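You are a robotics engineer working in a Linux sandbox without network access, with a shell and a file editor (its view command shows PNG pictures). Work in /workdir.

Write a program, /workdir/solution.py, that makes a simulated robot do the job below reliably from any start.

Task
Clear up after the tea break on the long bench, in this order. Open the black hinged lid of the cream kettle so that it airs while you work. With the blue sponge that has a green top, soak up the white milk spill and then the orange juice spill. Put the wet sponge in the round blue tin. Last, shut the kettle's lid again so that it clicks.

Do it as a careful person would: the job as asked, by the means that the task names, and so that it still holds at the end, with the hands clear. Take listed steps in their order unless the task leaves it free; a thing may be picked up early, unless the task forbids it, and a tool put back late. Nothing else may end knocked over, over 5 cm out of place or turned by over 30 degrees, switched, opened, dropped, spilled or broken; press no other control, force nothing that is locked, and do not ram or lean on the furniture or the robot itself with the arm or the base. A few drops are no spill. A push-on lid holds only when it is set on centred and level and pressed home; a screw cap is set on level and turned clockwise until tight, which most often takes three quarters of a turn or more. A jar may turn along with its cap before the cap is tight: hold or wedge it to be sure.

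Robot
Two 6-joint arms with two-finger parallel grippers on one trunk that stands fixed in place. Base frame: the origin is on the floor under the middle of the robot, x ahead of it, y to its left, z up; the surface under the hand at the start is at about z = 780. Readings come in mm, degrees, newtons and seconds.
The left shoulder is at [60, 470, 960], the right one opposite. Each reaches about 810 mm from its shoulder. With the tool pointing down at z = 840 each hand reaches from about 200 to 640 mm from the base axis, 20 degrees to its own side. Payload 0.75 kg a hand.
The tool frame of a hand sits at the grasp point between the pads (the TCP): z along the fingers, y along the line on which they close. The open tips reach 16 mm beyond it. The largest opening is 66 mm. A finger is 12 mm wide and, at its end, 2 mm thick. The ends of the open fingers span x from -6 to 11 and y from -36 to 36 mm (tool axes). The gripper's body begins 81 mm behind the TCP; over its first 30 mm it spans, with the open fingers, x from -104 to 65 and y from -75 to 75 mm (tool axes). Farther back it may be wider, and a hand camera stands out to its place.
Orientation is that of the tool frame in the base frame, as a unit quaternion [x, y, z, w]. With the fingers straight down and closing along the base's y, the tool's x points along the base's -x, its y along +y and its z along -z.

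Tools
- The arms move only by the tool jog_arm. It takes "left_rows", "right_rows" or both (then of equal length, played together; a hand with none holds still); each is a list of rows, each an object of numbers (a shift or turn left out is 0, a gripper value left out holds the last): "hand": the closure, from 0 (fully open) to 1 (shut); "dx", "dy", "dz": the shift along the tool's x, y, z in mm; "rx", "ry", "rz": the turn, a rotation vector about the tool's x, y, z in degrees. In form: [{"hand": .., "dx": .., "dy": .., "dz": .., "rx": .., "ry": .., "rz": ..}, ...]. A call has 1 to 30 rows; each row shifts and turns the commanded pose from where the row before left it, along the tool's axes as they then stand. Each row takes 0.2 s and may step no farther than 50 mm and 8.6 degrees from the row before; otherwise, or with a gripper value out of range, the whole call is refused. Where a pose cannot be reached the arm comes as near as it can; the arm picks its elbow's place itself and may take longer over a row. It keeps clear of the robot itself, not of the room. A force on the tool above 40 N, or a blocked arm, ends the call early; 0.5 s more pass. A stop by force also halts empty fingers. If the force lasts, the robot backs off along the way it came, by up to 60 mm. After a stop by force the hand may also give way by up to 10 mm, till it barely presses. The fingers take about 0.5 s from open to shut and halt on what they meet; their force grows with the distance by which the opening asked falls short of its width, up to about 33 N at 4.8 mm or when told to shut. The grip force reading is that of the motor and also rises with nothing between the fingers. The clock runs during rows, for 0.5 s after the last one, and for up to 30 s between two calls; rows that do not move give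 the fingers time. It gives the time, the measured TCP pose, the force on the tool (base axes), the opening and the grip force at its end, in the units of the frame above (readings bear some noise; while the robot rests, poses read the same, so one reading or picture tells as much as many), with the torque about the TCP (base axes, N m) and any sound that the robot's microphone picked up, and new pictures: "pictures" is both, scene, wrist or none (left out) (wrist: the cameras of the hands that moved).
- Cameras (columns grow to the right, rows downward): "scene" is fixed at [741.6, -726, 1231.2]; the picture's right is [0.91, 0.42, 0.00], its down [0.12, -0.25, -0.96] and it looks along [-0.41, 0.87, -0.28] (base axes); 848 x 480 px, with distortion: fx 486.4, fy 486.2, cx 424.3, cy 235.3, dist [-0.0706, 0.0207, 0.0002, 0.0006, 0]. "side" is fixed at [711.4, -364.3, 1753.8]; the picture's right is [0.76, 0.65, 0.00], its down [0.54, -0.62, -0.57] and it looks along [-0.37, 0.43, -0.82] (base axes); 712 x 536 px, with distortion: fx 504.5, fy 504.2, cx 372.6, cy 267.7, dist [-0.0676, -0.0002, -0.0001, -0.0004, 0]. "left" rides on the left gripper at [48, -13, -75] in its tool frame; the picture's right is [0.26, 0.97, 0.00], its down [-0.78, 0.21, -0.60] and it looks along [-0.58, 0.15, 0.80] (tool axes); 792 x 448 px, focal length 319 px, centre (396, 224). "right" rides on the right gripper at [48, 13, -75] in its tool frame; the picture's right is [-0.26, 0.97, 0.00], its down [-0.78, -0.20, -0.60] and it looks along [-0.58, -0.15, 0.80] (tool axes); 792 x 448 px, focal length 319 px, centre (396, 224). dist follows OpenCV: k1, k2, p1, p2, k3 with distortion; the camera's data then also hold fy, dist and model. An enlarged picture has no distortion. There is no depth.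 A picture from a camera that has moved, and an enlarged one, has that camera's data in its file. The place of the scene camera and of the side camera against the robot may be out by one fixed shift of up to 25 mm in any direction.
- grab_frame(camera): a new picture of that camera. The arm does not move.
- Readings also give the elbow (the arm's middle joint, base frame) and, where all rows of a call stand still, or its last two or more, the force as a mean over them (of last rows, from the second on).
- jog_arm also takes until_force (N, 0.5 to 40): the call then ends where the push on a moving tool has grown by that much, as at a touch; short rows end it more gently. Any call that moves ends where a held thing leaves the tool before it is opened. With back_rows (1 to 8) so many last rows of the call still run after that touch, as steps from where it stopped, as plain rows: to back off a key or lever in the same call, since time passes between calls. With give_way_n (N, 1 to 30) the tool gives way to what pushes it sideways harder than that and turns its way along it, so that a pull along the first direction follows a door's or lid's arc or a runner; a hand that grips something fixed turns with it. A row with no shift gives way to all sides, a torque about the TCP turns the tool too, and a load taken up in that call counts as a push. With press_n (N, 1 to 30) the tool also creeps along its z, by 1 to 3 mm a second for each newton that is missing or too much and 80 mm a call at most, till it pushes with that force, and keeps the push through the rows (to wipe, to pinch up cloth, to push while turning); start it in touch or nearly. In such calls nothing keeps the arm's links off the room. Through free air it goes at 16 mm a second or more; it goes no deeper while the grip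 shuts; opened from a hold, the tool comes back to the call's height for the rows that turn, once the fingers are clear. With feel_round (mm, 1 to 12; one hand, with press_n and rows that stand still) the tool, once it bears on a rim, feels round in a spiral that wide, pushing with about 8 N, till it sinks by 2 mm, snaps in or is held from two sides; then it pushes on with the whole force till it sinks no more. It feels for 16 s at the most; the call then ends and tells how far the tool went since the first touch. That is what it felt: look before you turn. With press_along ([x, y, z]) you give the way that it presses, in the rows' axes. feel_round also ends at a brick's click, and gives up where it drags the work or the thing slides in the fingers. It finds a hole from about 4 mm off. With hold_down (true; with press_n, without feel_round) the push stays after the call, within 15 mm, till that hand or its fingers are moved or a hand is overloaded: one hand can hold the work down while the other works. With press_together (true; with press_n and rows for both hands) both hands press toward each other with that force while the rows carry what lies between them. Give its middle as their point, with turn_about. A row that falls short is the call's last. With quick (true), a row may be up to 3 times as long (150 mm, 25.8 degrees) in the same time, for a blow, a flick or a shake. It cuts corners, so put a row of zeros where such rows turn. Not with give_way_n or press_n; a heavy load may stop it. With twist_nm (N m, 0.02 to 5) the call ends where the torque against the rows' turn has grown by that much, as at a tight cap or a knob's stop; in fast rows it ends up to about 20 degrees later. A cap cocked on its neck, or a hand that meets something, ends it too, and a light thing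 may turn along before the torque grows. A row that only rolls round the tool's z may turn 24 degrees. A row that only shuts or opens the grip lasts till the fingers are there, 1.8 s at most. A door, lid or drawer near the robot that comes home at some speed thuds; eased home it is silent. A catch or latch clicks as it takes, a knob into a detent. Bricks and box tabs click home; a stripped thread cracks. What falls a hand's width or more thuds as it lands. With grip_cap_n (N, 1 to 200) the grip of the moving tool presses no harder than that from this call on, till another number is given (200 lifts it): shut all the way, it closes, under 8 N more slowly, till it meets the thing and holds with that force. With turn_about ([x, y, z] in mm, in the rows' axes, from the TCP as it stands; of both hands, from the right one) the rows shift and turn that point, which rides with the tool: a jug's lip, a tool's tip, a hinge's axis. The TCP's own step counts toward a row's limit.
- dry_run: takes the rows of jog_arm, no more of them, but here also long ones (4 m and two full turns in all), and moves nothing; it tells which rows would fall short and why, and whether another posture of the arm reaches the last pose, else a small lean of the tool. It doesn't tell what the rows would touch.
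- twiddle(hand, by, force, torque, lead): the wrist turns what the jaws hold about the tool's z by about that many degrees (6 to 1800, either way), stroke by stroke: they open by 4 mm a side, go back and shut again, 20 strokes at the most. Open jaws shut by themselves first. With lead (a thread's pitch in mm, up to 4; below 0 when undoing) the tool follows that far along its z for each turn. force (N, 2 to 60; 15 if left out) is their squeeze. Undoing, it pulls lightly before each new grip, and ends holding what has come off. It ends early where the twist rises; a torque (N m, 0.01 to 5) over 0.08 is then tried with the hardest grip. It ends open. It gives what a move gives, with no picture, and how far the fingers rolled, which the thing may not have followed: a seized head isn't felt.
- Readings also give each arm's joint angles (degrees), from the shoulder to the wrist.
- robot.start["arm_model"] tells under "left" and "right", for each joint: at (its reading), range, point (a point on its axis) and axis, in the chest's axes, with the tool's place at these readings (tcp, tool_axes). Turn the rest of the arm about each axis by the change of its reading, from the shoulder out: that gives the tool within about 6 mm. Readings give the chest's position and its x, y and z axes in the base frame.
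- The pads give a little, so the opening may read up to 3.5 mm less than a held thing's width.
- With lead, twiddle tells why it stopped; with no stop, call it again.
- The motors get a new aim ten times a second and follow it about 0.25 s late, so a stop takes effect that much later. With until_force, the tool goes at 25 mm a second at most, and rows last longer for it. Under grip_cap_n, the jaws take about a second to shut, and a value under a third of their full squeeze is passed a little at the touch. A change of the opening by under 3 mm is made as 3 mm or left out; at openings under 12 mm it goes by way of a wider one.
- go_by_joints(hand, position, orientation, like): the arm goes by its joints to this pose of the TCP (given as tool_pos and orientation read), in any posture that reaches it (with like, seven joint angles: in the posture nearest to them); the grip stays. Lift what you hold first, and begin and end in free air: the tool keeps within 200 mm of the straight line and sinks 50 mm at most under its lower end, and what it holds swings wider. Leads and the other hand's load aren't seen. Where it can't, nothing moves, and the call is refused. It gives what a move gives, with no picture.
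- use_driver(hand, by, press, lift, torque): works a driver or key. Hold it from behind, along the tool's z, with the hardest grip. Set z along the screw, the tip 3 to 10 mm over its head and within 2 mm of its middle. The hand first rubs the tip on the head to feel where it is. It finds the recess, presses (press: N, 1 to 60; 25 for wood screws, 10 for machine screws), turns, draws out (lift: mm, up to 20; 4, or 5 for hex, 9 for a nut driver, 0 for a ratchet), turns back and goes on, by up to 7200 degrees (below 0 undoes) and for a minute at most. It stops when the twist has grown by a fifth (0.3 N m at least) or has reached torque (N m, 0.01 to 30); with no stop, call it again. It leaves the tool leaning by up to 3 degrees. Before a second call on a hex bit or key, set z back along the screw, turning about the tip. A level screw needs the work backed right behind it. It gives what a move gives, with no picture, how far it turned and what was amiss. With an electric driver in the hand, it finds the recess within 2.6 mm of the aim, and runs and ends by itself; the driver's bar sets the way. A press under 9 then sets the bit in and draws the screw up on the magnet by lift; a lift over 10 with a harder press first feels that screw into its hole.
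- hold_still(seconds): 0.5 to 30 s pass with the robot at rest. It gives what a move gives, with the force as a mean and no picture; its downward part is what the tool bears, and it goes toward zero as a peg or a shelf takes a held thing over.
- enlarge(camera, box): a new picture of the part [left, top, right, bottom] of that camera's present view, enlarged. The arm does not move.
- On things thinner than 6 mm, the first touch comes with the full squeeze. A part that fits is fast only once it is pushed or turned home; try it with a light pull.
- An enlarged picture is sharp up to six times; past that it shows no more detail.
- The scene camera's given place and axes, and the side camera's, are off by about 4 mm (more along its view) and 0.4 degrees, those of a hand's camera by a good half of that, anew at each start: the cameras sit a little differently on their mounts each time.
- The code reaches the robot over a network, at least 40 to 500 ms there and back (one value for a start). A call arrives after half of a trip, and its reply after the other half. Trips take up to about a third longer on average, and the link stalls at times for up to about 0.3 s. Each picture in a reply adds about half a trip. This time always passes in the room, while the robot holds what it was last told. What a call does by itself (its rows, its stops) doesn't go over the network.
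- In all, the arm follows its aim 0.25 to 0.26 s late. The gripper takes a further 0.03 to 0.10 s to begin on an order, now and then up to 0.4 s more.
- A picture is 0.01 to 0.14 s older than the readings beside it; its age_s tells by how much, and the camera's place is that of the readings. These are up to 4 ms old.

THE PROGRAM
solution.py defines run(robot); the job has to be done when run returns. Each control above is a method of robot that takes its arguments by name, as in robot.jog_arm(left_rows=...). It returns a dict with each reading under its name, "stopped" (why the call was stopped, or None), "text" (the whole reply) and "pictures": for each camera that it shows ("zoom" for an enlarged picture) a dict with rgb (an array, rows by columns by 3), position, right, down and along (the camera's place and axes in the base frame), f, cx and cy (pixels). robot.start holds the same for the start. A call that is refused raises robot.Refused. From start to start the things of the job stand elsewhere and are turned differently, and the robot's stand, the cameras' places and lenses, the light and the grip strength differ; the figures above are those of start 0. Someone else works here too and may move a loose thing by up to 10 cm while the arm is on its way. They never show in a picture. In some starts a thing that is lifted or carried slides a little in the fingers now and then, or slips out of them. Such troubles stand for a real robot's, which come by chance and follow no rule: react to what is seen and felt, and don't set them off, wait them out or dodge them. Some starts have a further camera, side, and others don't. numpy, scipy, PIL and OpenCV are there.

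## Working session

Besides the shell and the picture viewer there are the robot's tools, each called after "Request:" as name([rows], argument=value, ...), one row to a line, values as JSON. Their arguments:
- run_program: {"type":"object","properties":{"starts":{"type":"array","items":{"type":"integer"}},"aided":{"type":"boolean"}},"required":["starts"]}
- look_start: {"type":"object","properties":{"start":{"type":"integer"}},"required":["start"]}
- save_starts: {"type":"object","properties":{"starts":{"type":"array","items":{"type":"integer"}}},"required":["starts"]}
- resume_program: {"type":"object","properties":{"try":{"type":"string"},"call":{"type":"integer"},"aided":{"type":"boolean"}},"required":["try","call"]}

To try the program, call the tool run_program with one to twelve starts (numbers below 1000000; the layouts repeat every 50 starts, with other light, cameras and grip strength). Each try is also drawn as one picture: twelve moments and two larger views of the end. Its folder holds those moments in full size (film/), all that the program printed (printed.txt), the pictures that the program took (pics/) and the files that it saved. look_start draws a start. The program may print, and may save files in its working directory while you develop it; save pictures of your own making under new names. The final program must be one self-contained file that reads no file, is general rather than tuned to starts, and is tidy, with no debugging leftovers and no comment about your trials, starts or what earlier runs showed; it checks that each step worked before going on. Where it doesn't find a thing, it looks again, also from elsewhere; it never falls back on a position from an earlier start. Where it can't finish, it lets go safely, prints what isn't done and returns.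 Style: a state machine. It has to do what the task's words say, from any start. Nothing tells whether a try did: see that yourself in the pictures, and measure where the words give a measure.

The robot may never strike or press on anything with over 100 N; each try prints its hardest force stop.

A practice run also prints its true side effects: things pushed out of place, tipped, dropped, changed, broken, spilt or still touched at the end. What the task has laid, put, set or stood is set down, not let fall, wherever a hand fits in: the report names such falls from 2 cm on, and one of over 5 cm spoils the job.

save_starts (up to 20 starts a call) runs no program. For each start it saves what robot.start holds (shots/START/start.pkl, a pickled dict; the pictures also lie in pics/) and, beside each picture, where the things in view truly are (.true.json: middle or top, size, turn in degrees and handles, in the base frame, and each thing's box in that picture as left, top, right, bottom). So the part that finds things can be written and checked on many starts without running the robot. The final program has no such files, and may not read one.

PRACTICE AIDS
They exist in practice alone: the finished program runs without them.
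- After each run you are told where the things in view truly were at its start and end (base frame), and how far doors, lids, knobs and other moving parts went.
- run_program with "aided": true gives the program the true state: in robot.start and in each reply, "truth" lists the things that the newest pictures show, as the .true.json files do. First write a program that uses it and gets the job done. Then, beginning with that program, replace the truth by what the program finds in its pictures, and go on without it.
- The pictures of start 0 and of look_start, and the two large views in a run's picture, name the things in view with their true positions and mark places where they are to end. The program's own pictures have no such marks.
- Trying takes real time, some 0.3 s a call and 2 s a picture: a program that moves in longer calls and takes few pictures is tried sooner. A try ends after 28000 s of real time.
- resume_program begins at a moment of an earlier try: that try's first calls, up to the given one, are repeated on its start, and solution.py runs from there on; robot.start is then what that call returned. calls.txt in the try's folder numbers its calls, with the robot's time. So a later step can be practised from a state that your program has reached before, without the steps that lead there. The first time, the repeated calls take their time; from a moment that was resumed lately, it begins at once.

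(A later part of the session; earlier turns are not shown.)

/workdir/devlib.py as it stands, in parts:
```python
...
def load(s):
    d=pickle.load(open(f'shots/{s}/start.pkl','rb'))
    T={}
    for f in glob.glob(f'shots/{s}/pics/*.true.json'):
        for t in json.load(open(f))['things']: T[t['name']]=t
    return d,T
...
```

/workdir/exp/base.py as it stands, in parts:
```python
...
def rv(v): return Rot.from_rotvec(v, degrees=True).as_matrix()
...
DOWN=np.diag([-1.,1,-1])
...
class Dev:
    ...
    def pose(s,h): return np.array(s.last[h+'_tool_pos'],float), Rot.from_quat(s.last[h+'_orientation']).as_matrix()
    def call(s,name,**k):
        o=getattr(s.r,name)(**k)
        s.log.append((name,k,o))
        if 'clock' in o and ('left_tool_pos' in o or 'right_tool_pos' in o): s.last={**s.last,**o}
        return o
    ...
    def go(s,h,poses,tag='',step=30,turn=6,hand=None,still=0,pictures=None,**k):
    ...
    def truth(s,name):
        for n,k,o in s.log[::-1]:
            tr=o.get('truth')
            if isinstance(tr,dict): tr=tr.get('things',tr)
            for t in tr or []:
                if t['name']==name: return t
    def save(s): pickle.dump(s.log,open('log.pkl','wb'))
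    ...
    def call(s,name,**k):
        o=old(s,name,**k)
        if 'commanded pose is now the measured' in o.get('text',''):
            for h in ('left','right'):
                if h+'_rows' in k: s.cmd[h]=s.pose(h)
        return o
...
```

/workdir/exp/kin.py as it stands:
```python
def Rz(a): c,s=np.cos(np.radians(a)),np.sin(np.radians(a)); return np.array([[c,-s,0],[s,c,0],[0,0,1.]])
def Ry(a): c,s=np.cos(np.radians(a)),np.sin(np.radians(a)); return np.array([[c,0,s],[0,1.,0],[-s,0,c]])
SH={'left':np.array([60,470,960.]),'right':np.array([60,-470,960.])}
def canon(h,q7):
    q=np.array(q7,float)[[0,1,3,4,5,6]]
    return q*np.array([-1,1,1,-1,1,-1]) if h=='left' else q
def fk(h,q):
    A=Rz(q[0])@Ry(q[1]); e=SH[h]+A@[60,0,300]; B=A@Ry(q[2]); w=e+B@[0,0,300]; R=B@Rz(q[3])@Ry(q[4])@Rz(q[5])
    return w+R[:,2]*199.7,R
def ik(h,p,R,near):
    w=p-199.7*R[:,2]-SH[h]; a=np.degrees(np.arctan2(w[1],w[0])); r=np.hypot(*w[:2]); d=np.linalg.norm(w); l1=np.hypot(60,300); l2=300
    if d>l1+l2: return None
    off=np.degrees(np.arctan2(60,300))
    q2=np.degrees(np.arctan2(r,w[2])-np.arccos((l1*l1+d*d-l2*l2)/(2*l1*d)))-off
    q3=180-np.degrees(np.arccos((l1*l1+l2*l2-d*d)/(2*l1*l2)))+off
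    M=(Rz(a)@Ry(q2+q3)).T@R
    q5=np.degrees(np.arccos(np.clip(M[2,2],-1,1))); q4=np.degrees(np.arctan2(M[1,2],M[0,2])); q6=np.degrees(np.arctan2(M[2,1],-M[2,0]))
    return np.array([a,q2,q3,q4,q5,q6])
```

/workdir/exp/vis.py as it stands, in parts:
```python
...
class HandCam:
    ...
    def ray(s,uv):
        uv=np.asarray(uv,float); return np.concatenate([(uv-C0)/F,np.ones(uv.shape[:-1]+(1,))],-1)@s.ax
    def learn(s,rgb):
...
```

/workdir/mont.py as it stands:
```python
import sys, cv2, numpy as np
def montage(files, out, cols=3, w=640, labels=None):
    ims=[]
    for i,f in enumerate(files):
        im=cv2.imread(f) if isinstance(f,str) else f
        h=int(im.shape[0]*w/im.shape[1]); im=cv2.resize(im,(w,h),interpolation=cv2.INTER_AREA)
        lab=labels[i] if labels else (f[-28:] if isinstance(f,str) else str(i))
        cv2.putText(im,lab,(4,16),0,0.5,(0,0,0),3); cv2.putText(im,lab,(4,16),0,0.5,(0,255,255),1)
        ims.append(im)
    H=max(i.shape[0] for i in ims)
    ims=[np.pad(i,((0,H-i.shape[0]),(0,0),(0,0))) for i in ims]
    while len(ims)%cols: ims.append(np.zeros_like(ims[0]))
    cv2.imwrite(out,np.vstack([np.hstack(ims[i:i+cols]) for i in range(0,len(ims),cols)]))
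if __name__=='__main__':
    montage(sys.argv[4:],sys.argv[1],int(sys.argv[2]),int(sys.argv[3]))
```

View /workdir/v/a.png

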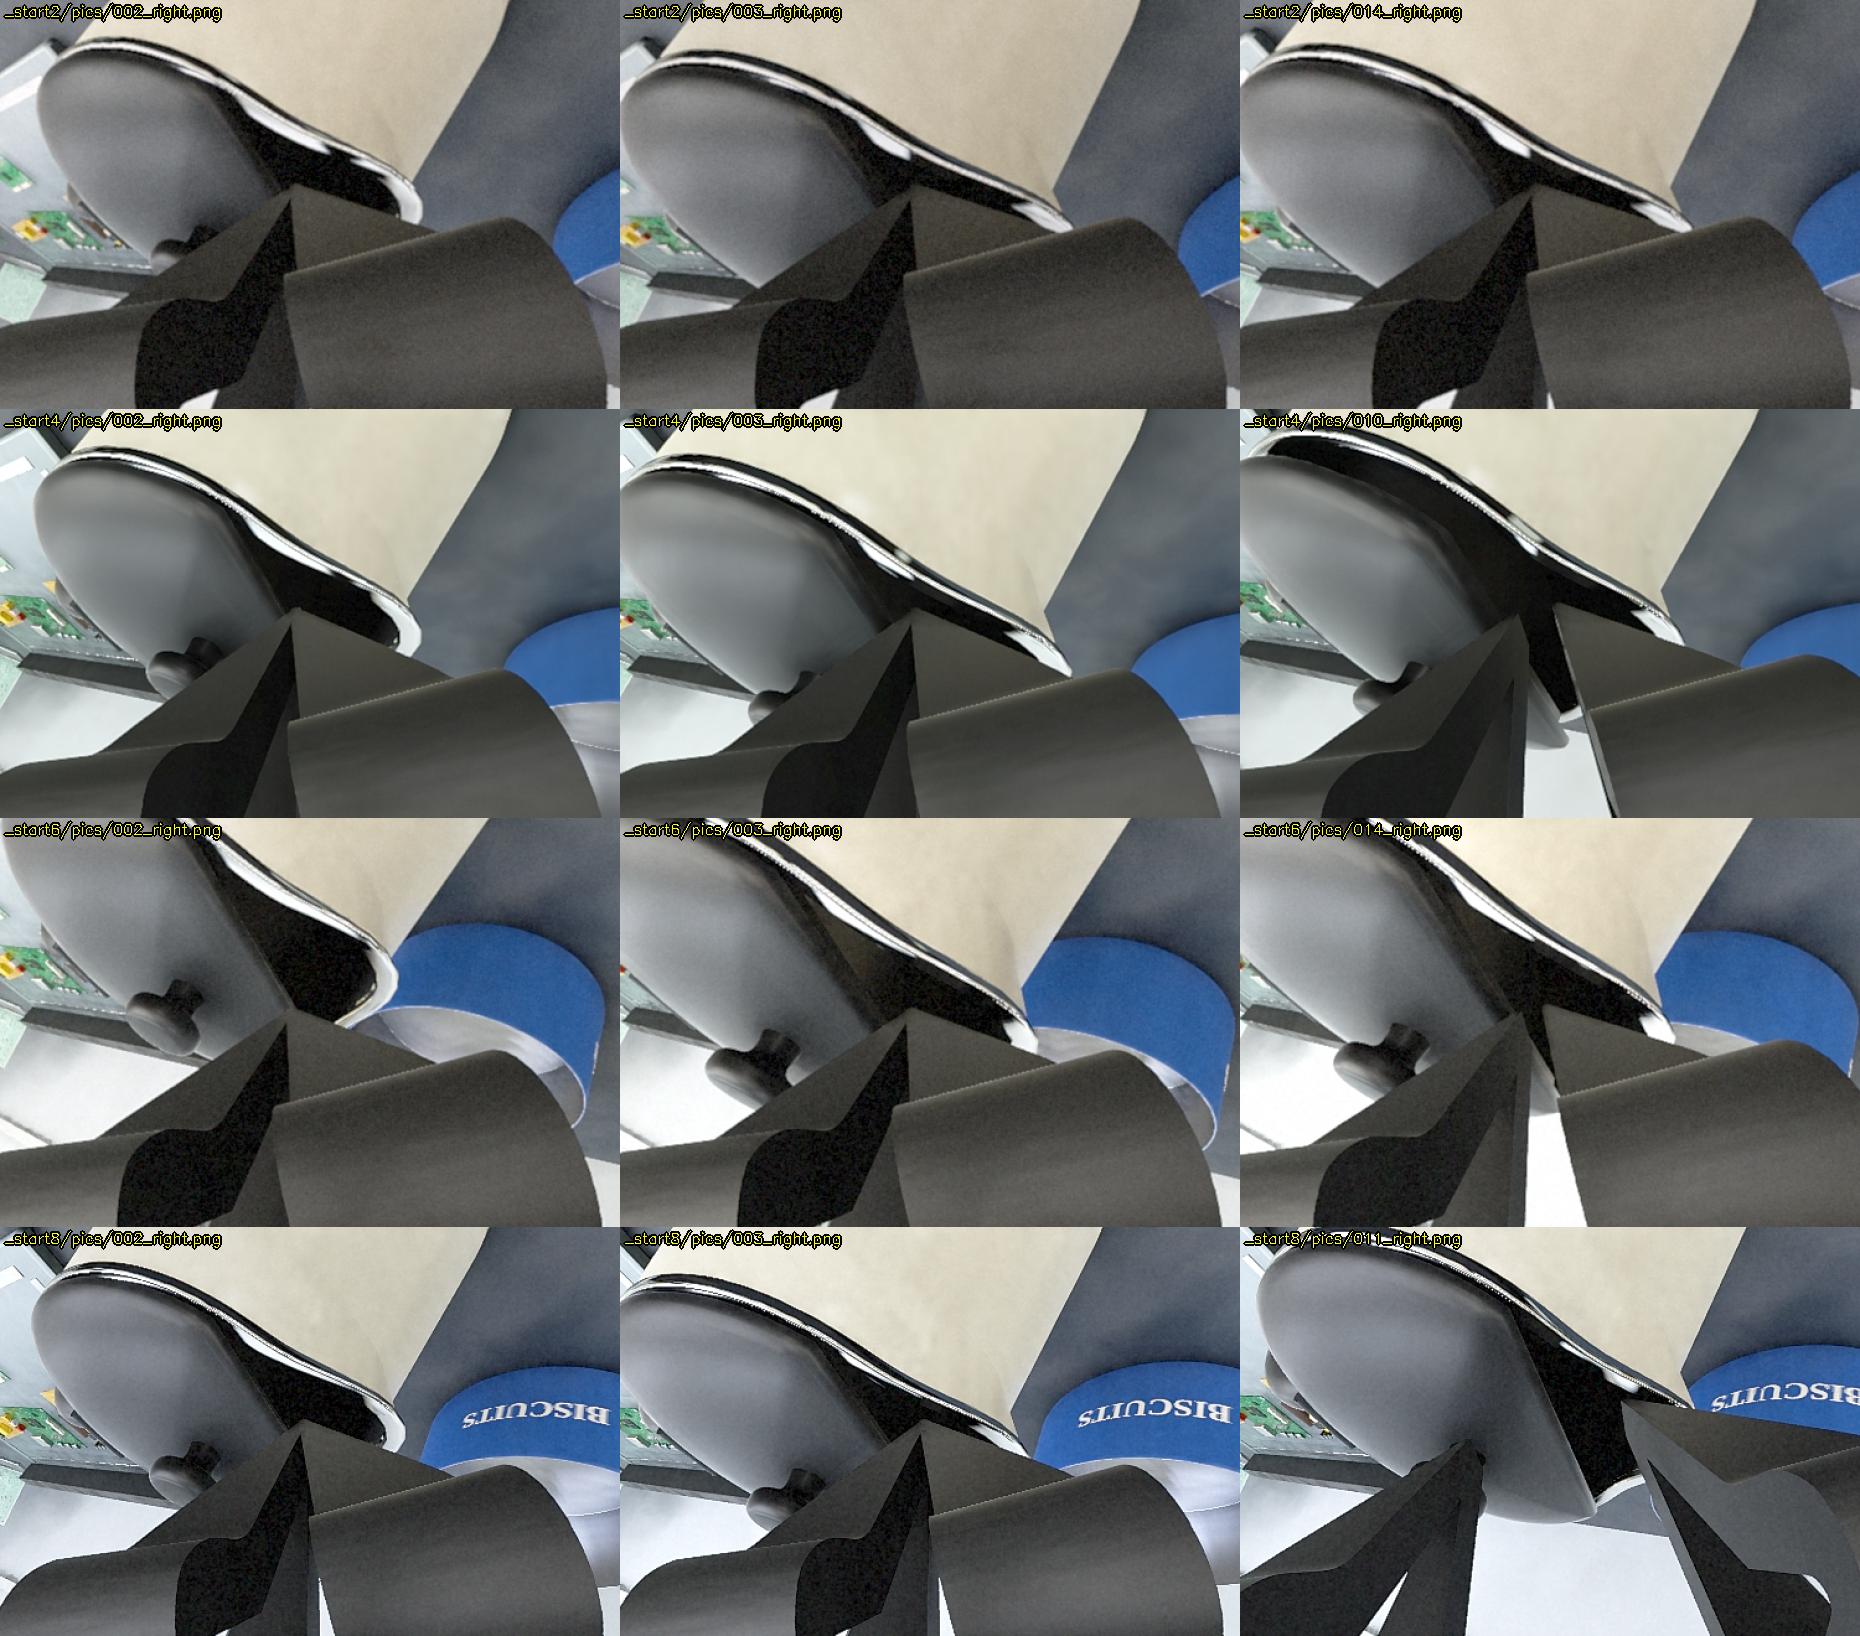

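```bash
cd /workdir && python - <<'EOF'
import cv2,numpy as np,glob
from mont import montage
a=cv2.imread('runs/009_start6/pics/001_right.png'); b=cv2.imread('runs/009_start6/pics/000_right.png')
ims=[]
for im in (a,b):
    im=(255*(im/255)**0.45).astype(np.uint8); im=cv2.resize(im,None,fx=2,fy=2,interpolation=cv2.INTER_CUBIC)
    for x in range(0,792,50): cv2.line(im,(2*x,0),(2*x,12),(0,0,255)); cv2.putText(im,str(x),(2*x,26),0,.45,(0,0,255))
    for y in range(0,448,50): cv2.line(im,(0,2*y),(12,2*y),(0,0,255)); cv2.putText(im,str(y),(14,2*y+4),0,.45,(0,0,255))
    ims.append(im)
cv2.imwrite('v/a.png',np.vstack(ims))
EOF
```

```text
(no output)
```

View /workdir/v/a.png

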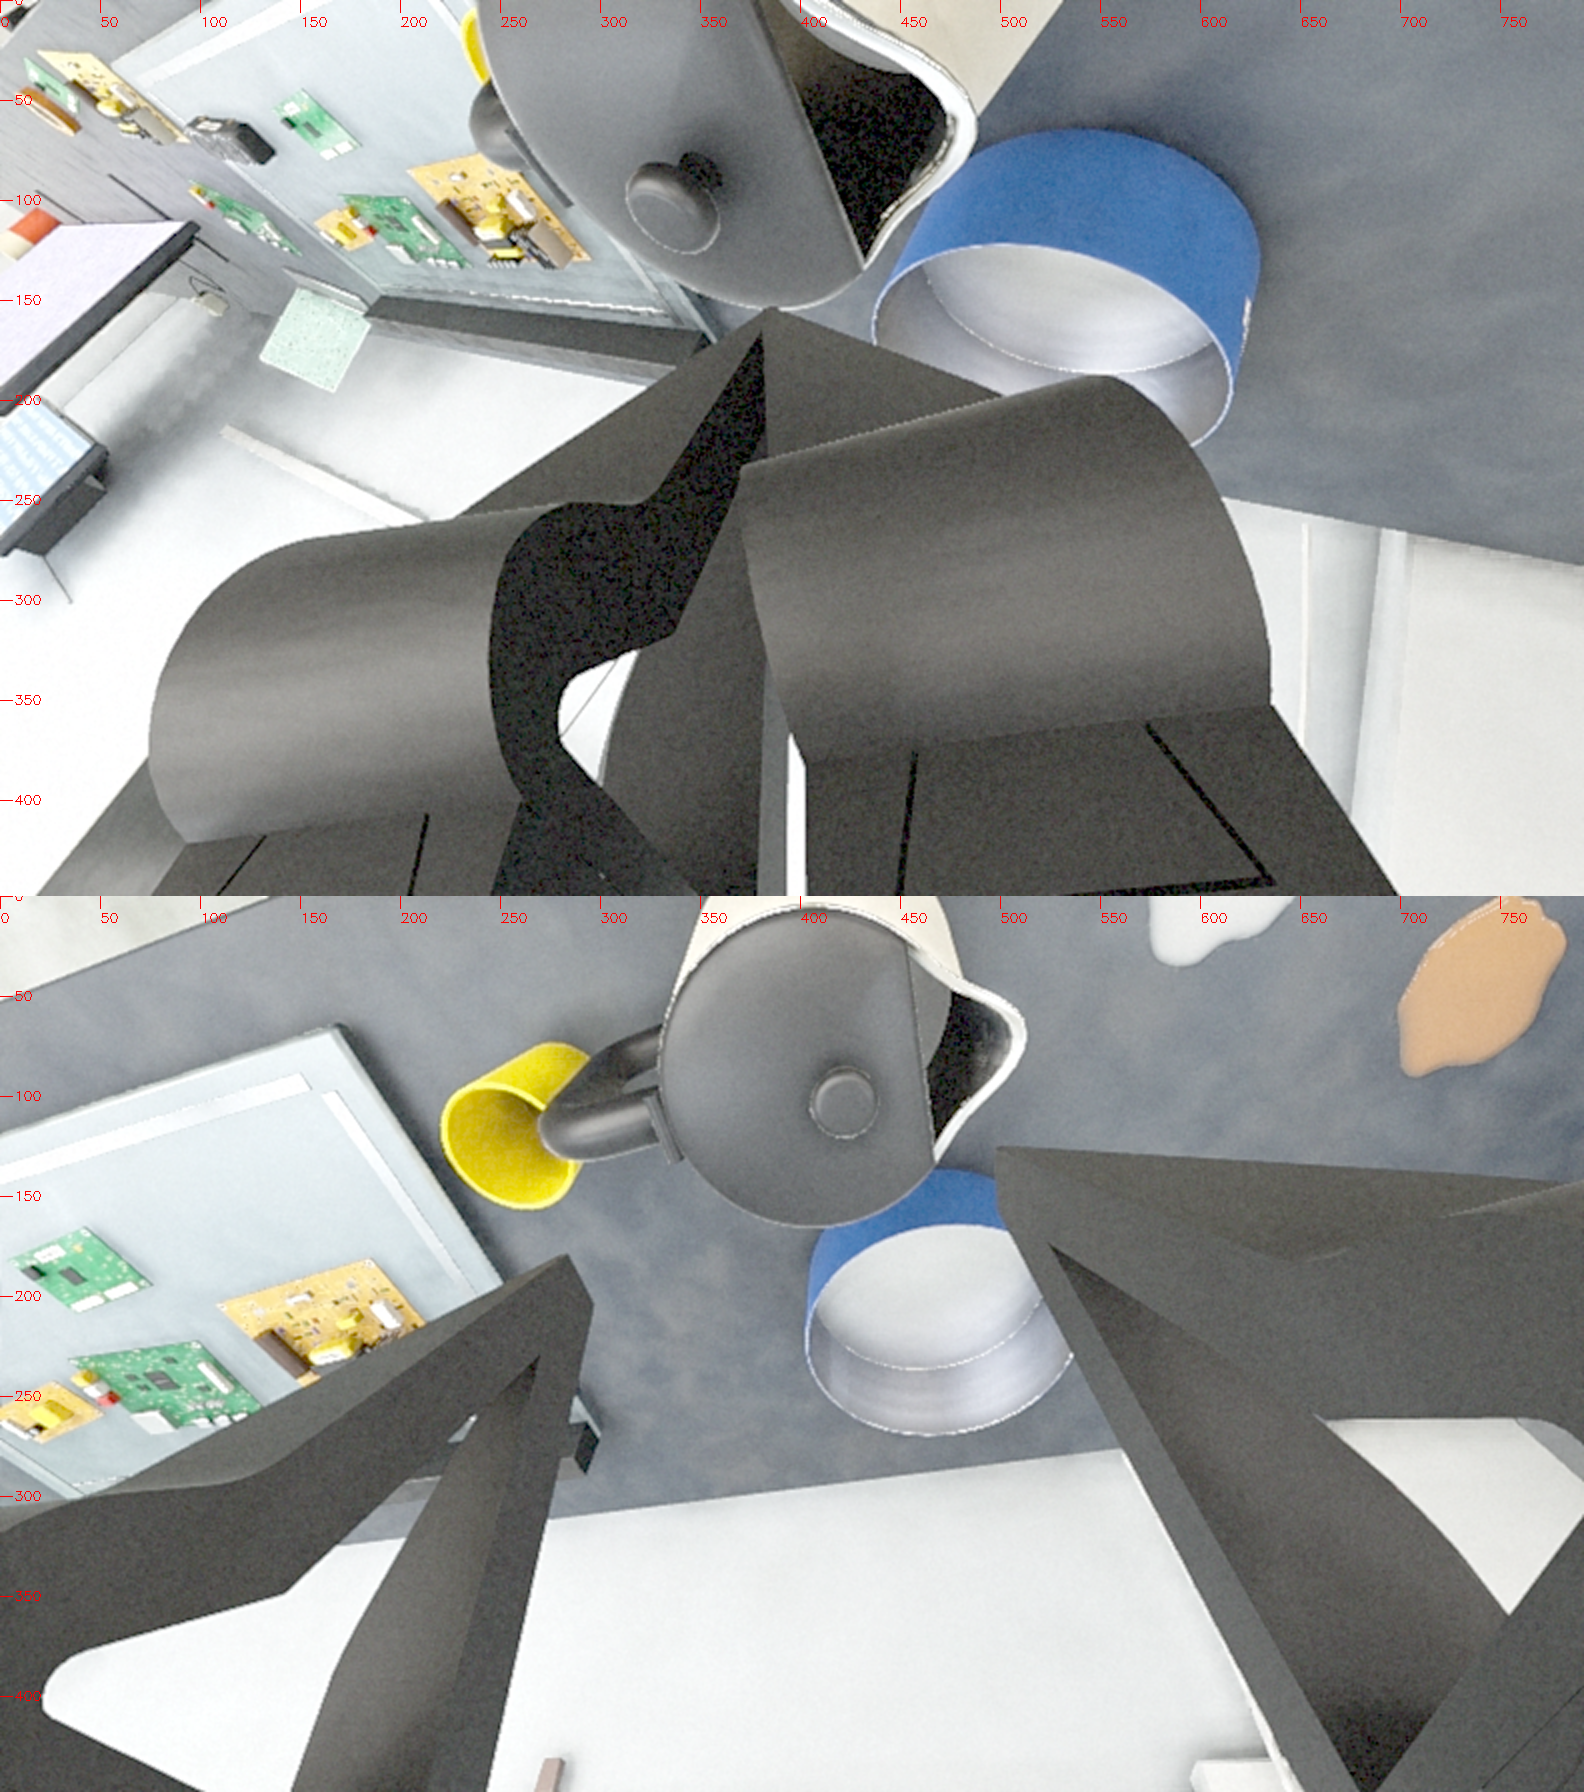

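```bash
cd /workdir && cat exp/base.py exp/kin.py exp/vis.py > lib0.py && python - <<'EOF'
from lib0 import *
cam=HandCam('right'); cam.learn(cv2.imread('runs/009_start6/pics/000_right.png')[...,::-1]); print(cam.at)
def line(c,o,sg):
    n1=np.cross(*cam.ray(c)); n2=np.cross(*cam.ray(o)); a1=cam.at; a2=cam.at-[0,sg*33,0]
    for z in (16,0,-20,-40):
        A=np.array([n1[:2],n2[:2]]); b=[n1@a1-n1[2]*z,n2@a2-n2[2]*z]; print(z,np.linalg.solve(A,b))
line([(382.5,155),(232.5,256)],[(280,179.5),(100,287)],-1)
line([(387.5,154),(500,198.5)],[(500,126),(780,143.5)],1)
def pt(c,o,sg):
    d1,d2=cam.ray(c),cam.ray(o); t=np.linalg.lstsq(np.c_[d1,-d2],np.array([0,-sg*33,0.]),rcond=None)[0]; print(cam.at+d1*t[0],cam.at-[0,sg*33,0]+d2*t[1])
pt((371,232.5),(725,160),1)
pt((337,316),(142,349),-1)
pt((322,250),(120,292),-1)
pt((279,360),(21,400),-1)
EOF
```

```text
[ 46.7  14.  -73.1]
16 [10.2  4.7]
0 [ 10.2 -11.2]
-20 [ 10.1 -30.9]
-40 [ 10.1 -50.7]
16 [8.4 1.3]
0 [11.9  8. ]
-20 [16.1 16.4]
-40 [20.4 24.8]
[ 27.3   6.3 -46.8] [ 27.1   6.2 -46.9]
[ 12.2  -3.7 -44.3] [ 12.3  -3.7 -44.3]
[ 21.3  -3.  -40.3] [ 21.3  -3.  -40.3]
[ 20.5  -5.  -55.5] [ 20.4  -5.  -55.5]
```

```bash
cd /workdir && cat > exp/e7.py <<'EOF'
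def run(robot):
    d=Dev(robot); h='right'
    out=[]
    def st(tag):
        k=d.truth('kettle'); out.append(f"{tag}: {d.truth('kettle lid')['now']}/{np.array(k['centre'])-k0}/y{k['yaw']+90:.0f}/t{k['tilt']}/g{d.last['right_finger_gap']:.0f}"+(' '+d.log[-1][2].get('heard',''))+(' STOP' if d.last['stopped'] else ''))
        return d.truth('kettle lid')['now']
    d.report=lambda *a: None
    try:
        k0=np.array(d.truth('kettle')['centre'])
        for th,d1 in((22,10),):
            K=np.array(d.truth('kettle lid')['centre'],float); K[2]=976
            R=rv([-th,0,0])@rv([0,-8,0])@DOWN; t=R[:,2]
            s,c=np.sin(np.radians(th)),np.cos(np.radians(th))
            gap=32*c-2.6-(2*d1+32*s)*.42
            lat=1.3+d1*.42+gap/2
            tip=K+[0,37,0]+t*d1-np.array([0,-c,s])*lat
            p=tip-R@[3.8,0,16]
            d.go(h,[(p-60*t+[0,0,30],R)],'above',turn=8,hand=1)
            d.go(h,[(p-30*t,R)],'above',pictures='wrist')
            e=d.pose(h)[0]-d.cmd[h][0]
            d.go(h,[(p-e,R)],'down',step=10,pictures='wrist'); st('in')
            d.go(h,[d.cmd[h]],'spread',hand=1-(gap+9)/66,pictures='wrist'); st('spread')
            Fu=K+[0,69,0]
            for a in (5,10,15,20,25):
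                Q=rv([-a,0,0])
                d.go(h,[(Fu+Q@(p-Fu)-e,Q@R)],'roll',turn=2.5)
                if st(f'r{a}')>4: break
            d.call('grab_frame',camera=h)
            d.go(h,[d.cmd[h]],'shut',hand=1,still=1); st('shut')
            d.go(h,[(p-60*t,R)],'out',pictures='wrist'); st('out')
        print(' | '.join(out).replace('. ',' ').replace('.]',']').replace('  ',' '))
    finally: d.save()
EOF
cat exp/base.py exp/kin.py exp/vis.py exp/e7.py > solution.py
```

```text
(no output)
```

Request:
run_program(starts=[2,4,6,8,10], aided=true)

```text
start 2: the program ran to its end; ended at 18 s after 10 calls; force stops 0; side effects: none; picture: runs/010_start2/film.png
truly, at the start (base frame, mm): kettle lid middle [381.0, -303.0, 979.0], turned to -0.0 degrees (shut 0.0, open 82.0); sponge middle [293.0, 196.0, 796.0]; biscuit tin middle [615.0, -114.0, 822.0], turned 87.0 degrees; kettle middle [380.0, -331.0, 878.0], turned -90.0 degrees; kettle switch middle [283.0, -355.0, 802.0], turned to -0.0 degrees (shut 0.0, open 14.0); old television middle [672.0, 590.0, 1272.0], turned -90.0 degrees
truly, at the end (base frame, mm): kettle lid middle [380.0, -309.0, 982.0], turned to 2.9 degrees (shut 0.0, open 82.0); sponge middle [293.0, 196.0, 796.0]; biscuit tin middle [615.0, -114.0, 822.0], turned 87.0 degrees; kettle middle [379.0, -337.0, 878.0], turned -91.0 degrees; kettle switch middle [282.0, -360.0, 802.0], turned to 0.0 degrees (shut 0.0, open 14.0); yellow pot middle [400.0, -490.0, 830.0], turned -180.0 degrees; old television middle [672.0, 590.0, 1272.0], turned -90.0 degrees
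truly, parts that move: kettle lid turns from 0 (shut) to 82 (open) degrees: -0 at the start, -0 to 4.9 on the way, 2.9 at the end; kettle switch turns from 0 (shut) to 14 (open) degrees: -0 at the start, -0 to -0 on the way, 0 at the end
in: -0.0/[0 0 0]/y0/t0/g0 | spread: 0.0/[0 0 0]/y0/t0/g0 | r5: 0.6/[ 0 -3 0]/y-1/t0/g0 | r10: 2.7/[-1 -6 0]/y-1/t0/g2 | r15: 4.8/[-1 -7 0]/y0/t0/g5 | shut: 2.9/[-1 -7 0]/y-1/t0/g0 | out: 2.9/[-1 -6 0]/y-1/t0/g0

start 4: the program ran to its end; ended at 19 s after 10 calls; force stops 0; side effects: none; picture: runs/010_start4/film.png
truly, at the start (base frame, mm): kettle lid middle [380.0, -304.0, 979.0], turned to -0.0 degrees (shut 0.0, open 82.0); sponge middle [359.0, 265.0, 796.0]; biscuit tin middle [649.0, -141.0, 822.0], turned 59.0 degrees; kettle middle [380.0, -332.0, 878.0], turned -90.0 degrees; old television middle [673.0, 590.0, 1272.0], turned -90.0 degrees; kettle switch middle [283.0, -356.0, 802.0], turned to -0.0 degrees (shut 0.0, open 14.0)
truly, at the end (base frame, mm): kettle lid middle [381.0, -306.0, 982.0], turned to 2.9 degrees (shut 0.0, open 82.0); sponge middle [359.0, 265.0, 796.0]; biscuit tin middle [649.0, -141.0, 822.0], turned 59.0 degrees; kettle middle [380.0, -334.0, 878.0], turned -89.0 degrees; kettle switch middle [284.0, -360.0, 802.0], turned to 0.0 degrees (shut 0.0, open 14.0); old television middle [673.0, 590.0, 1272.0], turned -90.0 degrees
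truly, parts that move: kettle lid turns from 0 (shut) to 82 (open) degrees: -0 at the start, -0 to 4.6 on the way, 2.9 at the end; kettle switch turns from 0 (shut) to 14 (open) degrees: -0 at the start, -0 to -0 on the way, 0 at the end
in: -0.0/[0 0 0]/y0/t0/g0 | spread: 0.0/[0 0 0]/y0/t0/g0 | r5: 0.5/[0 0 0]/y0/t0/g0 | r10: 1.2/[0 0 0]/y0/t0/g0 | r15: 4.5/[ 0 -3 0]/y1/t0/g4 | shut: 2.9/[ 0 -3 0]/y1/t0/g0 | out: 2.9/[ 0 -2 0]/y1/t0/g0

start 6: the program ran to its end; ended at 15 s after 9 calls; force stops 0; side effects: none; picture: runs/010_start6/film.png
truly, at the start (base frame, mm): kettle lid middle [330.0, -304.0, 979.0], turned to -0.0 degrees (shut 0.0, open 82.0); sponge middle [308.0, 161.0, 796.0]; biscuit tin middle [563.0, -264.0, 822.0], turned 167.0 degrees; kettle middle [330.0, -332.0, 878.0], turned -90.0 degrees; old television middle [623.0, 590.0, 1272.0], turned -90.0 degrees; kettle switch middle [233.0, -356.0, 802.0], turned to -0.0 degrees (shut 0.0, open 14.0); yellow pot middle [350.0, -490.0, 830.0], turned 180.0 degrees
truly, at the end (base frame, mm): kettle lid middle [332.0, -306.0, 982.0], turned to 2.9 degrees (shut 0.0, open 82.0); sponge middle [308.0, 161.0, 796.0]; biscuit tin middle [563.0, -264.0, 822.0], turned 167.0 degrees; kettle middle [332.0, -334.0, 878.0], turned -89.0 degrees; kettle switch middle [236.0, -360.0, 802.0], turned to 0.0 degrees (shut 0.0, open 14.0); yellow pot middle [350.0, -490.0, 830.0], turned 180.0 degrees; old television middle [623.0, 590.0, 1272.0], turned -90.0 degrees
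truly, parts that move: kettle lid turns from 0 (shut) to 82 (open) degrees: -0 at the start, -0 to 5.2 on the way, 2.9 at the end; kettle switch turns from 0 (shut) to 14 (open) degrees: -0 at the start, -0 to -0 on the way, 0 at the end
in: -0.0/[0 1 0]/y0/t0/g0 | spread: 0.0/[0 1 0]/y0/t0/g0 | r5: 0.6/[0 0 0]/y0/t0/g0 | r10: 5.1/[ 2 -2 0]/y1/t0/g8 | shut: 2.9/[ 2 -2 0]/y1/t0/g0 | out: 2.9/[ 2 -2 0]/y1/t0/g0

start 8: the program ran to its end; ended at 19 s after 12 calls; force stops 1, the hardest at 40 N; side effects: none; picture: runs/010_start8/film.png
truly, at the start (base frame, mm): kettle lid middle [330.0, -304.0, 979.0], turned to -0.0 degrees (shut 0.0, open 82.0); sponge middle [320.0, 245.0, 796.0]; biscuit tin middle [573.0, -204.0, 822.0], turned -88.0 degrees; kettle middle [330.0, -332.0, 878.0], turned -90.0 degrees; old television middle [623.0, 590.0, 1272.0], turned -90.0 degrees; kettle switch middle [233.0, -356.0, 802.0], turned to -0.0 degrees (shut 0.0, open 14.0); yellow pot middle [350.0, -490.0, 830.0], turned 180.0 degrees
truly, at the end (base frame, mm): kettle lid middle [334.0, -315.0, 982.0], turned to 2.9 degrees (shut 0.0, open 82.0); sponge middle [320.0, 245.0, 796.0]; biscuit tin middle [573.0, -204.0, 822.0], turned -88.0 degrees; kettle middle [331.0, -343.0, 878.0], turned -93.0 degrees; kettle switch middle [234.0, -362.0, 802.0], turned to 0.0 degrees (shut 0.0, open 14.0); yellow pot middle [350.0, -490.0, 830.0], turned 180.0 degrees; old television middle [623.0, 590.0, 1272.0], turned -90.0 degrees
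truly, parts that move: kettle lid turns from 0 (shut) to 82 (open) degrees: -0 at the start, -0 to 2.9 on the way, 2.9 at the end; kettle switch turns from 0 (shut) to 14 (open) degrees: -0 at the start, -0 to -0 on the way, 0 at the end
in: -0.0/[0 0 0]/y0/t0/g0 | spread: 0.1/[0 3 0]/y-2/t0/g10 | r5: 0.8/[0 3 0]/y-2/t0/g11 | r10: 2.0/[0 0 0]/y-2/t0/g20 | r15: 2.6/[ 0 -3 0]/y-2/t0/g19 | r20: 2.9/[ 0 -3 0]/y-2/t0/g22 | r25: 2.9/[ 0 -3 0]/y-2/t0/g22 | shut: 2.9/[ 1 -11  0]/y-3/t0/g0 STOP | out: 2.9/[ 1 -11  0]/y-3/t0/g0

start 10: the program ran to its end; ended at 17 s after 10 calls; force stops 0; side effects: none; picture: runs/010_start10/film.png
truly, at the start (base frame, mm): kettle lid middle [331.0, -303.0, 979.0], turned to -0.0 degrees (shut 0.0, open 82.0); sponge middle [300.0, 70.0, 796.0]; biscuit tin middle [597.0, -167.0, 822.0], turned 22.0 degrees; kettle middle [330.0, -331.0, 878.0], turned -90.0 degrees; old television middle [622.0, 590.0, 1272.0], turned -90.0 degrees; kettle switch middle [233.0, -355.0, 802.0], turned to -0.0 degrees (shut 0.0, open 14.0); yellow pot middle [350.0, -490.0, 830.0], turned -180.0 degrees
truly, at the end (base frame, mm): kettle lid middle [330.0, -309.0, 982.0], turned to 2.9 degrees (shut 0.0, open 82.0); sponge middle [300.0, 70.0, 796.0]; biscuit tin middle [597.0, -167.0, 822.0], turned 22.0 degrees; kettle middle [330.0, -337.0, 878.0], turned -89.0 degrees; kettle switch middle [234.0, -363.0, 802.0], turned to 0.0 degrees (shut 0.0, open 14.0); yellow pot middle [350.0, -490.0, 830.0], turned -180.0 degrees; old television middle [622.0, 590.0, 1272.0], turned -90.0 degrees
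truly, parts that move: kettle lid turns from 0 (shut) to 82 (open) degrees: -0 at the start, -0 to 5.3 on the way, 2.9 at the end; kettle switch turns from 0 (shut) to 14 (open) degrees: -0 at the start, -0 to -0 on the way, 0 at the end
in: -0.0/[ 0 -1 0]/y0/t0/g0 | spread: 0.0/[ 0 -1 0]/y0/t0/g0 | r5: 0.6/[ 0 -2 0]/y0/t0/g0 | r10: 3.0/[ 0 -5 0]/y1/t0/g2 | r15: 5.2/[ 0 -6 0]/y1/t0/g6 | shut: 2.9/[ 0 -6 0]/y1/t0/g0 | out: 2.9/[ 0 -6 0]/y1/t0/g0
```

```bash
cd /workdir && python - <<'EOF'
import cv2,numpy as np,glob
from mont import montage
ims=[];lab=[]
for s in (36,37,34):
    for c in ('left','scene','side'):
        f=f'shots/{s}/pics/000_{c}.png'
        im=cv2.imread(f)
        if im is None: im=np.zeros((448,792,3),np.uint8)
        ims.append((255*(im/255)**0.7).astype(np.uint8)); lab.append(f[6:])
montage(ims,'v/a.png',3,640,lab)
EOF
```

```text
(no output)
```

View /workdir/v/a.png

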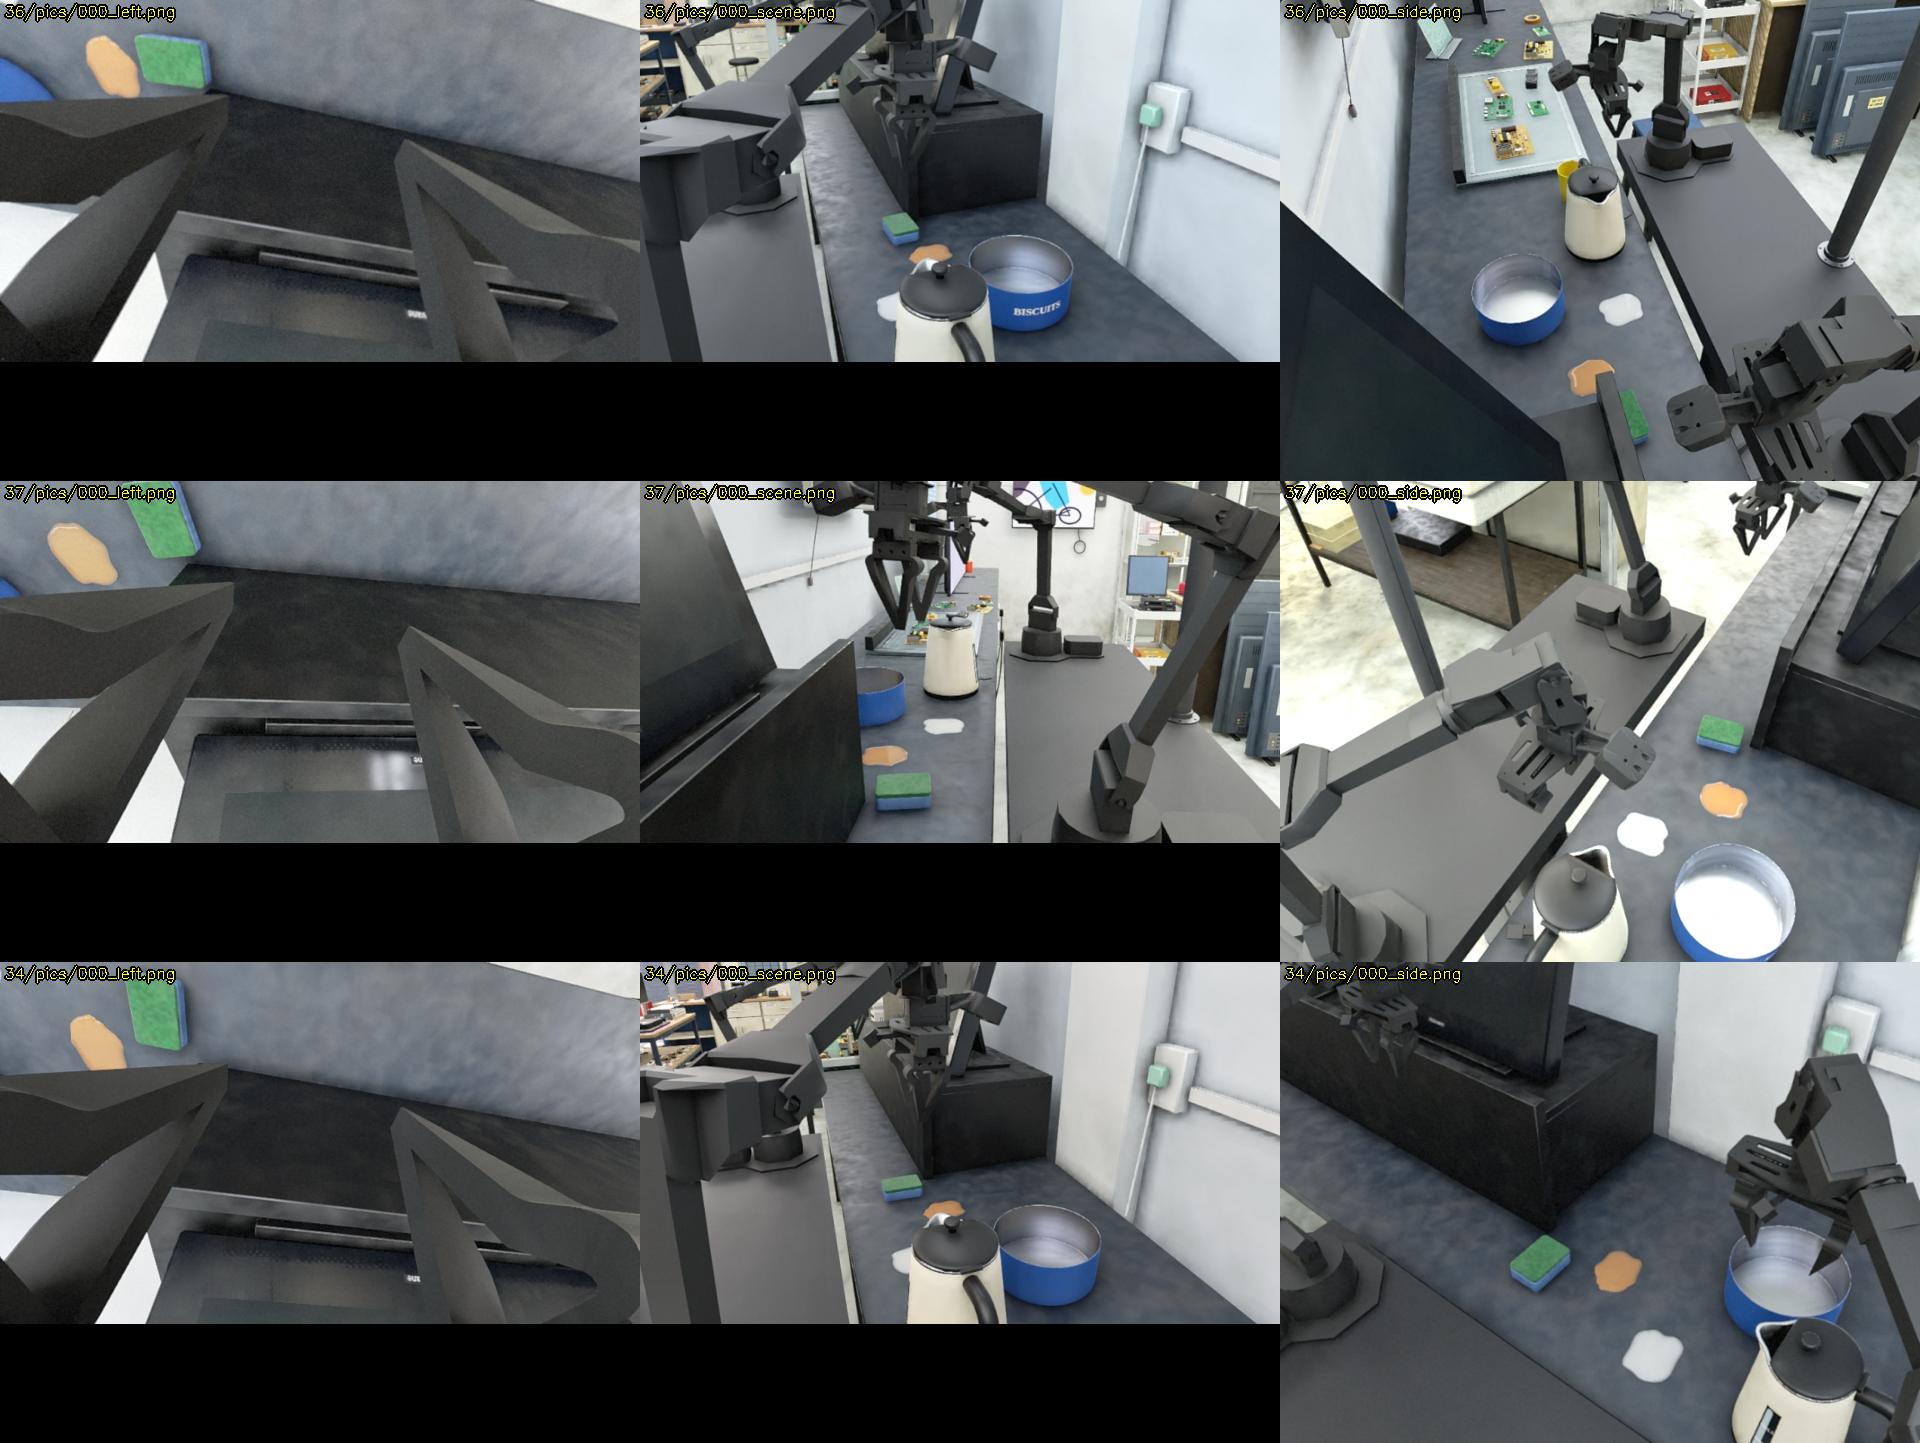

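```bash
cd /workdir && cat > dat.py <<'EOF'
import pickle, glob, numpy as np
from scipy.spatial.transform import Rotation as Rot
def things(o):
    tr=o.get('truth')
    if isinstance(tr,dict): tr=tr.get('things',tr)
    return {t['name']:t for t in tr or []}
def views(run,sides=('left','right')):
    "hand pictures of a Dev log: dict(i, side, rgb, p, R, gap, q, T)"
    log=pickle.load(open(f'{run}/log.pkl','rb')); last={}; T={}; out=[]
    for i,(n,k,o) in enumerate(log):
        last.update({a:b for a,b in o.items() if a.startswith(('left_','right_'))}); T={**T,**things(o)}
        for s in sides:
            if s in o.get('pictures',{}):
                out.append(dict(i=i,side=s,rgb=o['pictures'][s]['rgb'],p=np.array(last[s+'_tool_pos']),R=Rot.from_quat(last[s+'_orientation']).as_matrix(),gap=last[s+'_finger_gap'],q=last[s+'_joint angles'],T=T,pic=o['pictures'][s],run=run))
    return out
EOF
python - <<'EOF'
from dat import *
import os
for r in sorted(glob.glob('runs/*')):
    if os.path.exists(r+'/log.pkl'):
        v=views(r); print(r,' '.join(f"{a['side'][0]}{a['i']}:{a['T'].get('kettle lid',{}).get('now',-1):.0f}" for a in v))
EOF
python - <<'EOF'
import cv2,numpy as np
im=cv2.imread('/workdir/runs/008_start7/pics/012_zoom.png'); im2=cv2.imread('/workdir/runs/008_start7/pics/003_zoom.png'); print(im.shape)
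cv2.imwrite('/workdir/v/a.png',np.hstack([im,im2]))
EOF
```

```text
runs/003_start0 l0:-0 r0:-0 r3:-0 r23:-0 r24:-0 r25:-0 r27:-0 r28:-0 r29:-0 l30:-0 l31:-0 l32:-0
runs/004_start0 l0:-0 r0:-0 l2:-0 l4:-0 l11:-0 l14:-0 l16:-0 l18:-0 l25:-0 l28:-0 l30:-0 l32:-0 l37:-0 l40:-0 l42:-0 l44:-0 l51:-0 l54:-0 l56:-0 l58:-0 l65:-0 l68:-0 l71:-0 l72:-0 l73:-0 l74:-0 l75:-0 l76:-0 l77:-0 l78:-0 l79:-0
runs/005_start0 l0:-0 l3:-0 l10:-0 l26:-0
runs/006_start0 l0:-0 r0:-0 r1:-0 r6:-0 r7:0 r16:3 r24:3 r25:3 r26:3 r27:3 r44:-0
runs/006_start14 l0:-0 r0:-0 r1:-0 r4:-0 r5:-0 r14:3 r22:3 r23:3 r24:3 r25:3 r42:-0
runs/006_start5 l0:-0 r0:-0 r1:-0 r5:-0 r6:0 r15:3 r23:3 r24:3 r25:3 r26:3 r43:-0
runs/007_start1 l0:-0 r0:-0 r1:-0 r2:-0 r4:-0 r16:-0
runs/007_start10 l0:-0 r0:-0 r1:-0 r2:-0 r4:0 r16:0
runs/007_start11 l0:-0 r0:-0 r1:-0 r2:-0 r4:0 r8:23 r9:82 r11:82
runs/007_start2 l0:-0 r0:-0 r1:-0 r2:-0 r4:0 r16:0
runs/007_start28 l0:-0 r0:-0 r1:-0 r2:-0 r4:-0 r16:-0
runs/007_start3 l0:-0 r0:-0 r1:-0 r2:-0 r4:0 r9:22 r10:76 r12:82
runs/007_start32 l0:-0 r0:-0 r1:-0 r2:-0 r4:0 r14:17 r15:82 r17:82
runs/007_start4 l0:-0 r0:-0 r1:-0 r2:-0 r4:0 r16:0
runs/007_start6 l0:-0 r0:-0 r1:-0 r2:-0 r4:0 r16:0
runs/007_start7 l0:-0 r0:-0 r1:-0 r2:-0 r4:-0 r10:27 r11:82 r13:82
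runs/007_start8 l0:-0 r0:-0 r1:-0 r2:-0 r4:0 r16:0
runs/007_start9 l0:-0 r0:-0 r1:-0 r2:-0 r4:-0 r9:24 r10:82 r12:82
runs/008_start7 l0:-0 r0:-0 l2:-0 l5:-0 l7:-0 l9:-0 l12:-0
runs/009_start2 l0:-0 r0:-0 r1:-0 r2:-0 r3:-0 r4:0 r5:0 r6:0 r7:0 r8:0 r9:0 r11:3
runs/009_start4 l0:-0 r0:-0 r1:-0 r2:-0 r3:-0 r4:0 r5:0 r6:1 r7:5 r9:3
runs/009_start6 l0:-0 r0:-0 r1:-0 r2:-0 r3:-0 r4:0 r5:0 r6:0 r7:0 r8:0 r9:0 r11:-0
runs/009_start8 l0:-0 r0:-0 r1:-0 r2:-0 r3:-0 r4:-0 r5:-0 r6:-0 r7:-0 r8:-0 r9:-0 r11:-0
runs/010_start10 l0:-0 r0:-0 r2:-0 r3:-0 r4:0 r8:5 r10:3
runs/010_start2 l0:-0 r0:-0 r2:-0 r3:-0 r4:0 r8:5 r10:3
runs/010_start4 l0:-0 r0:-0 r2:-0 r3:-0 r4:0 r8:5 r10:3
runs/010_start6 l0:-0 r0:-0 r2:-0 r3:-0 r4:0 r7:5 r9:3
runs/010_start8 l0:-0 r0:-0 r2:-0 r3:-0 r4:0 r10:3 r12:3
(448, 792, 3)
```

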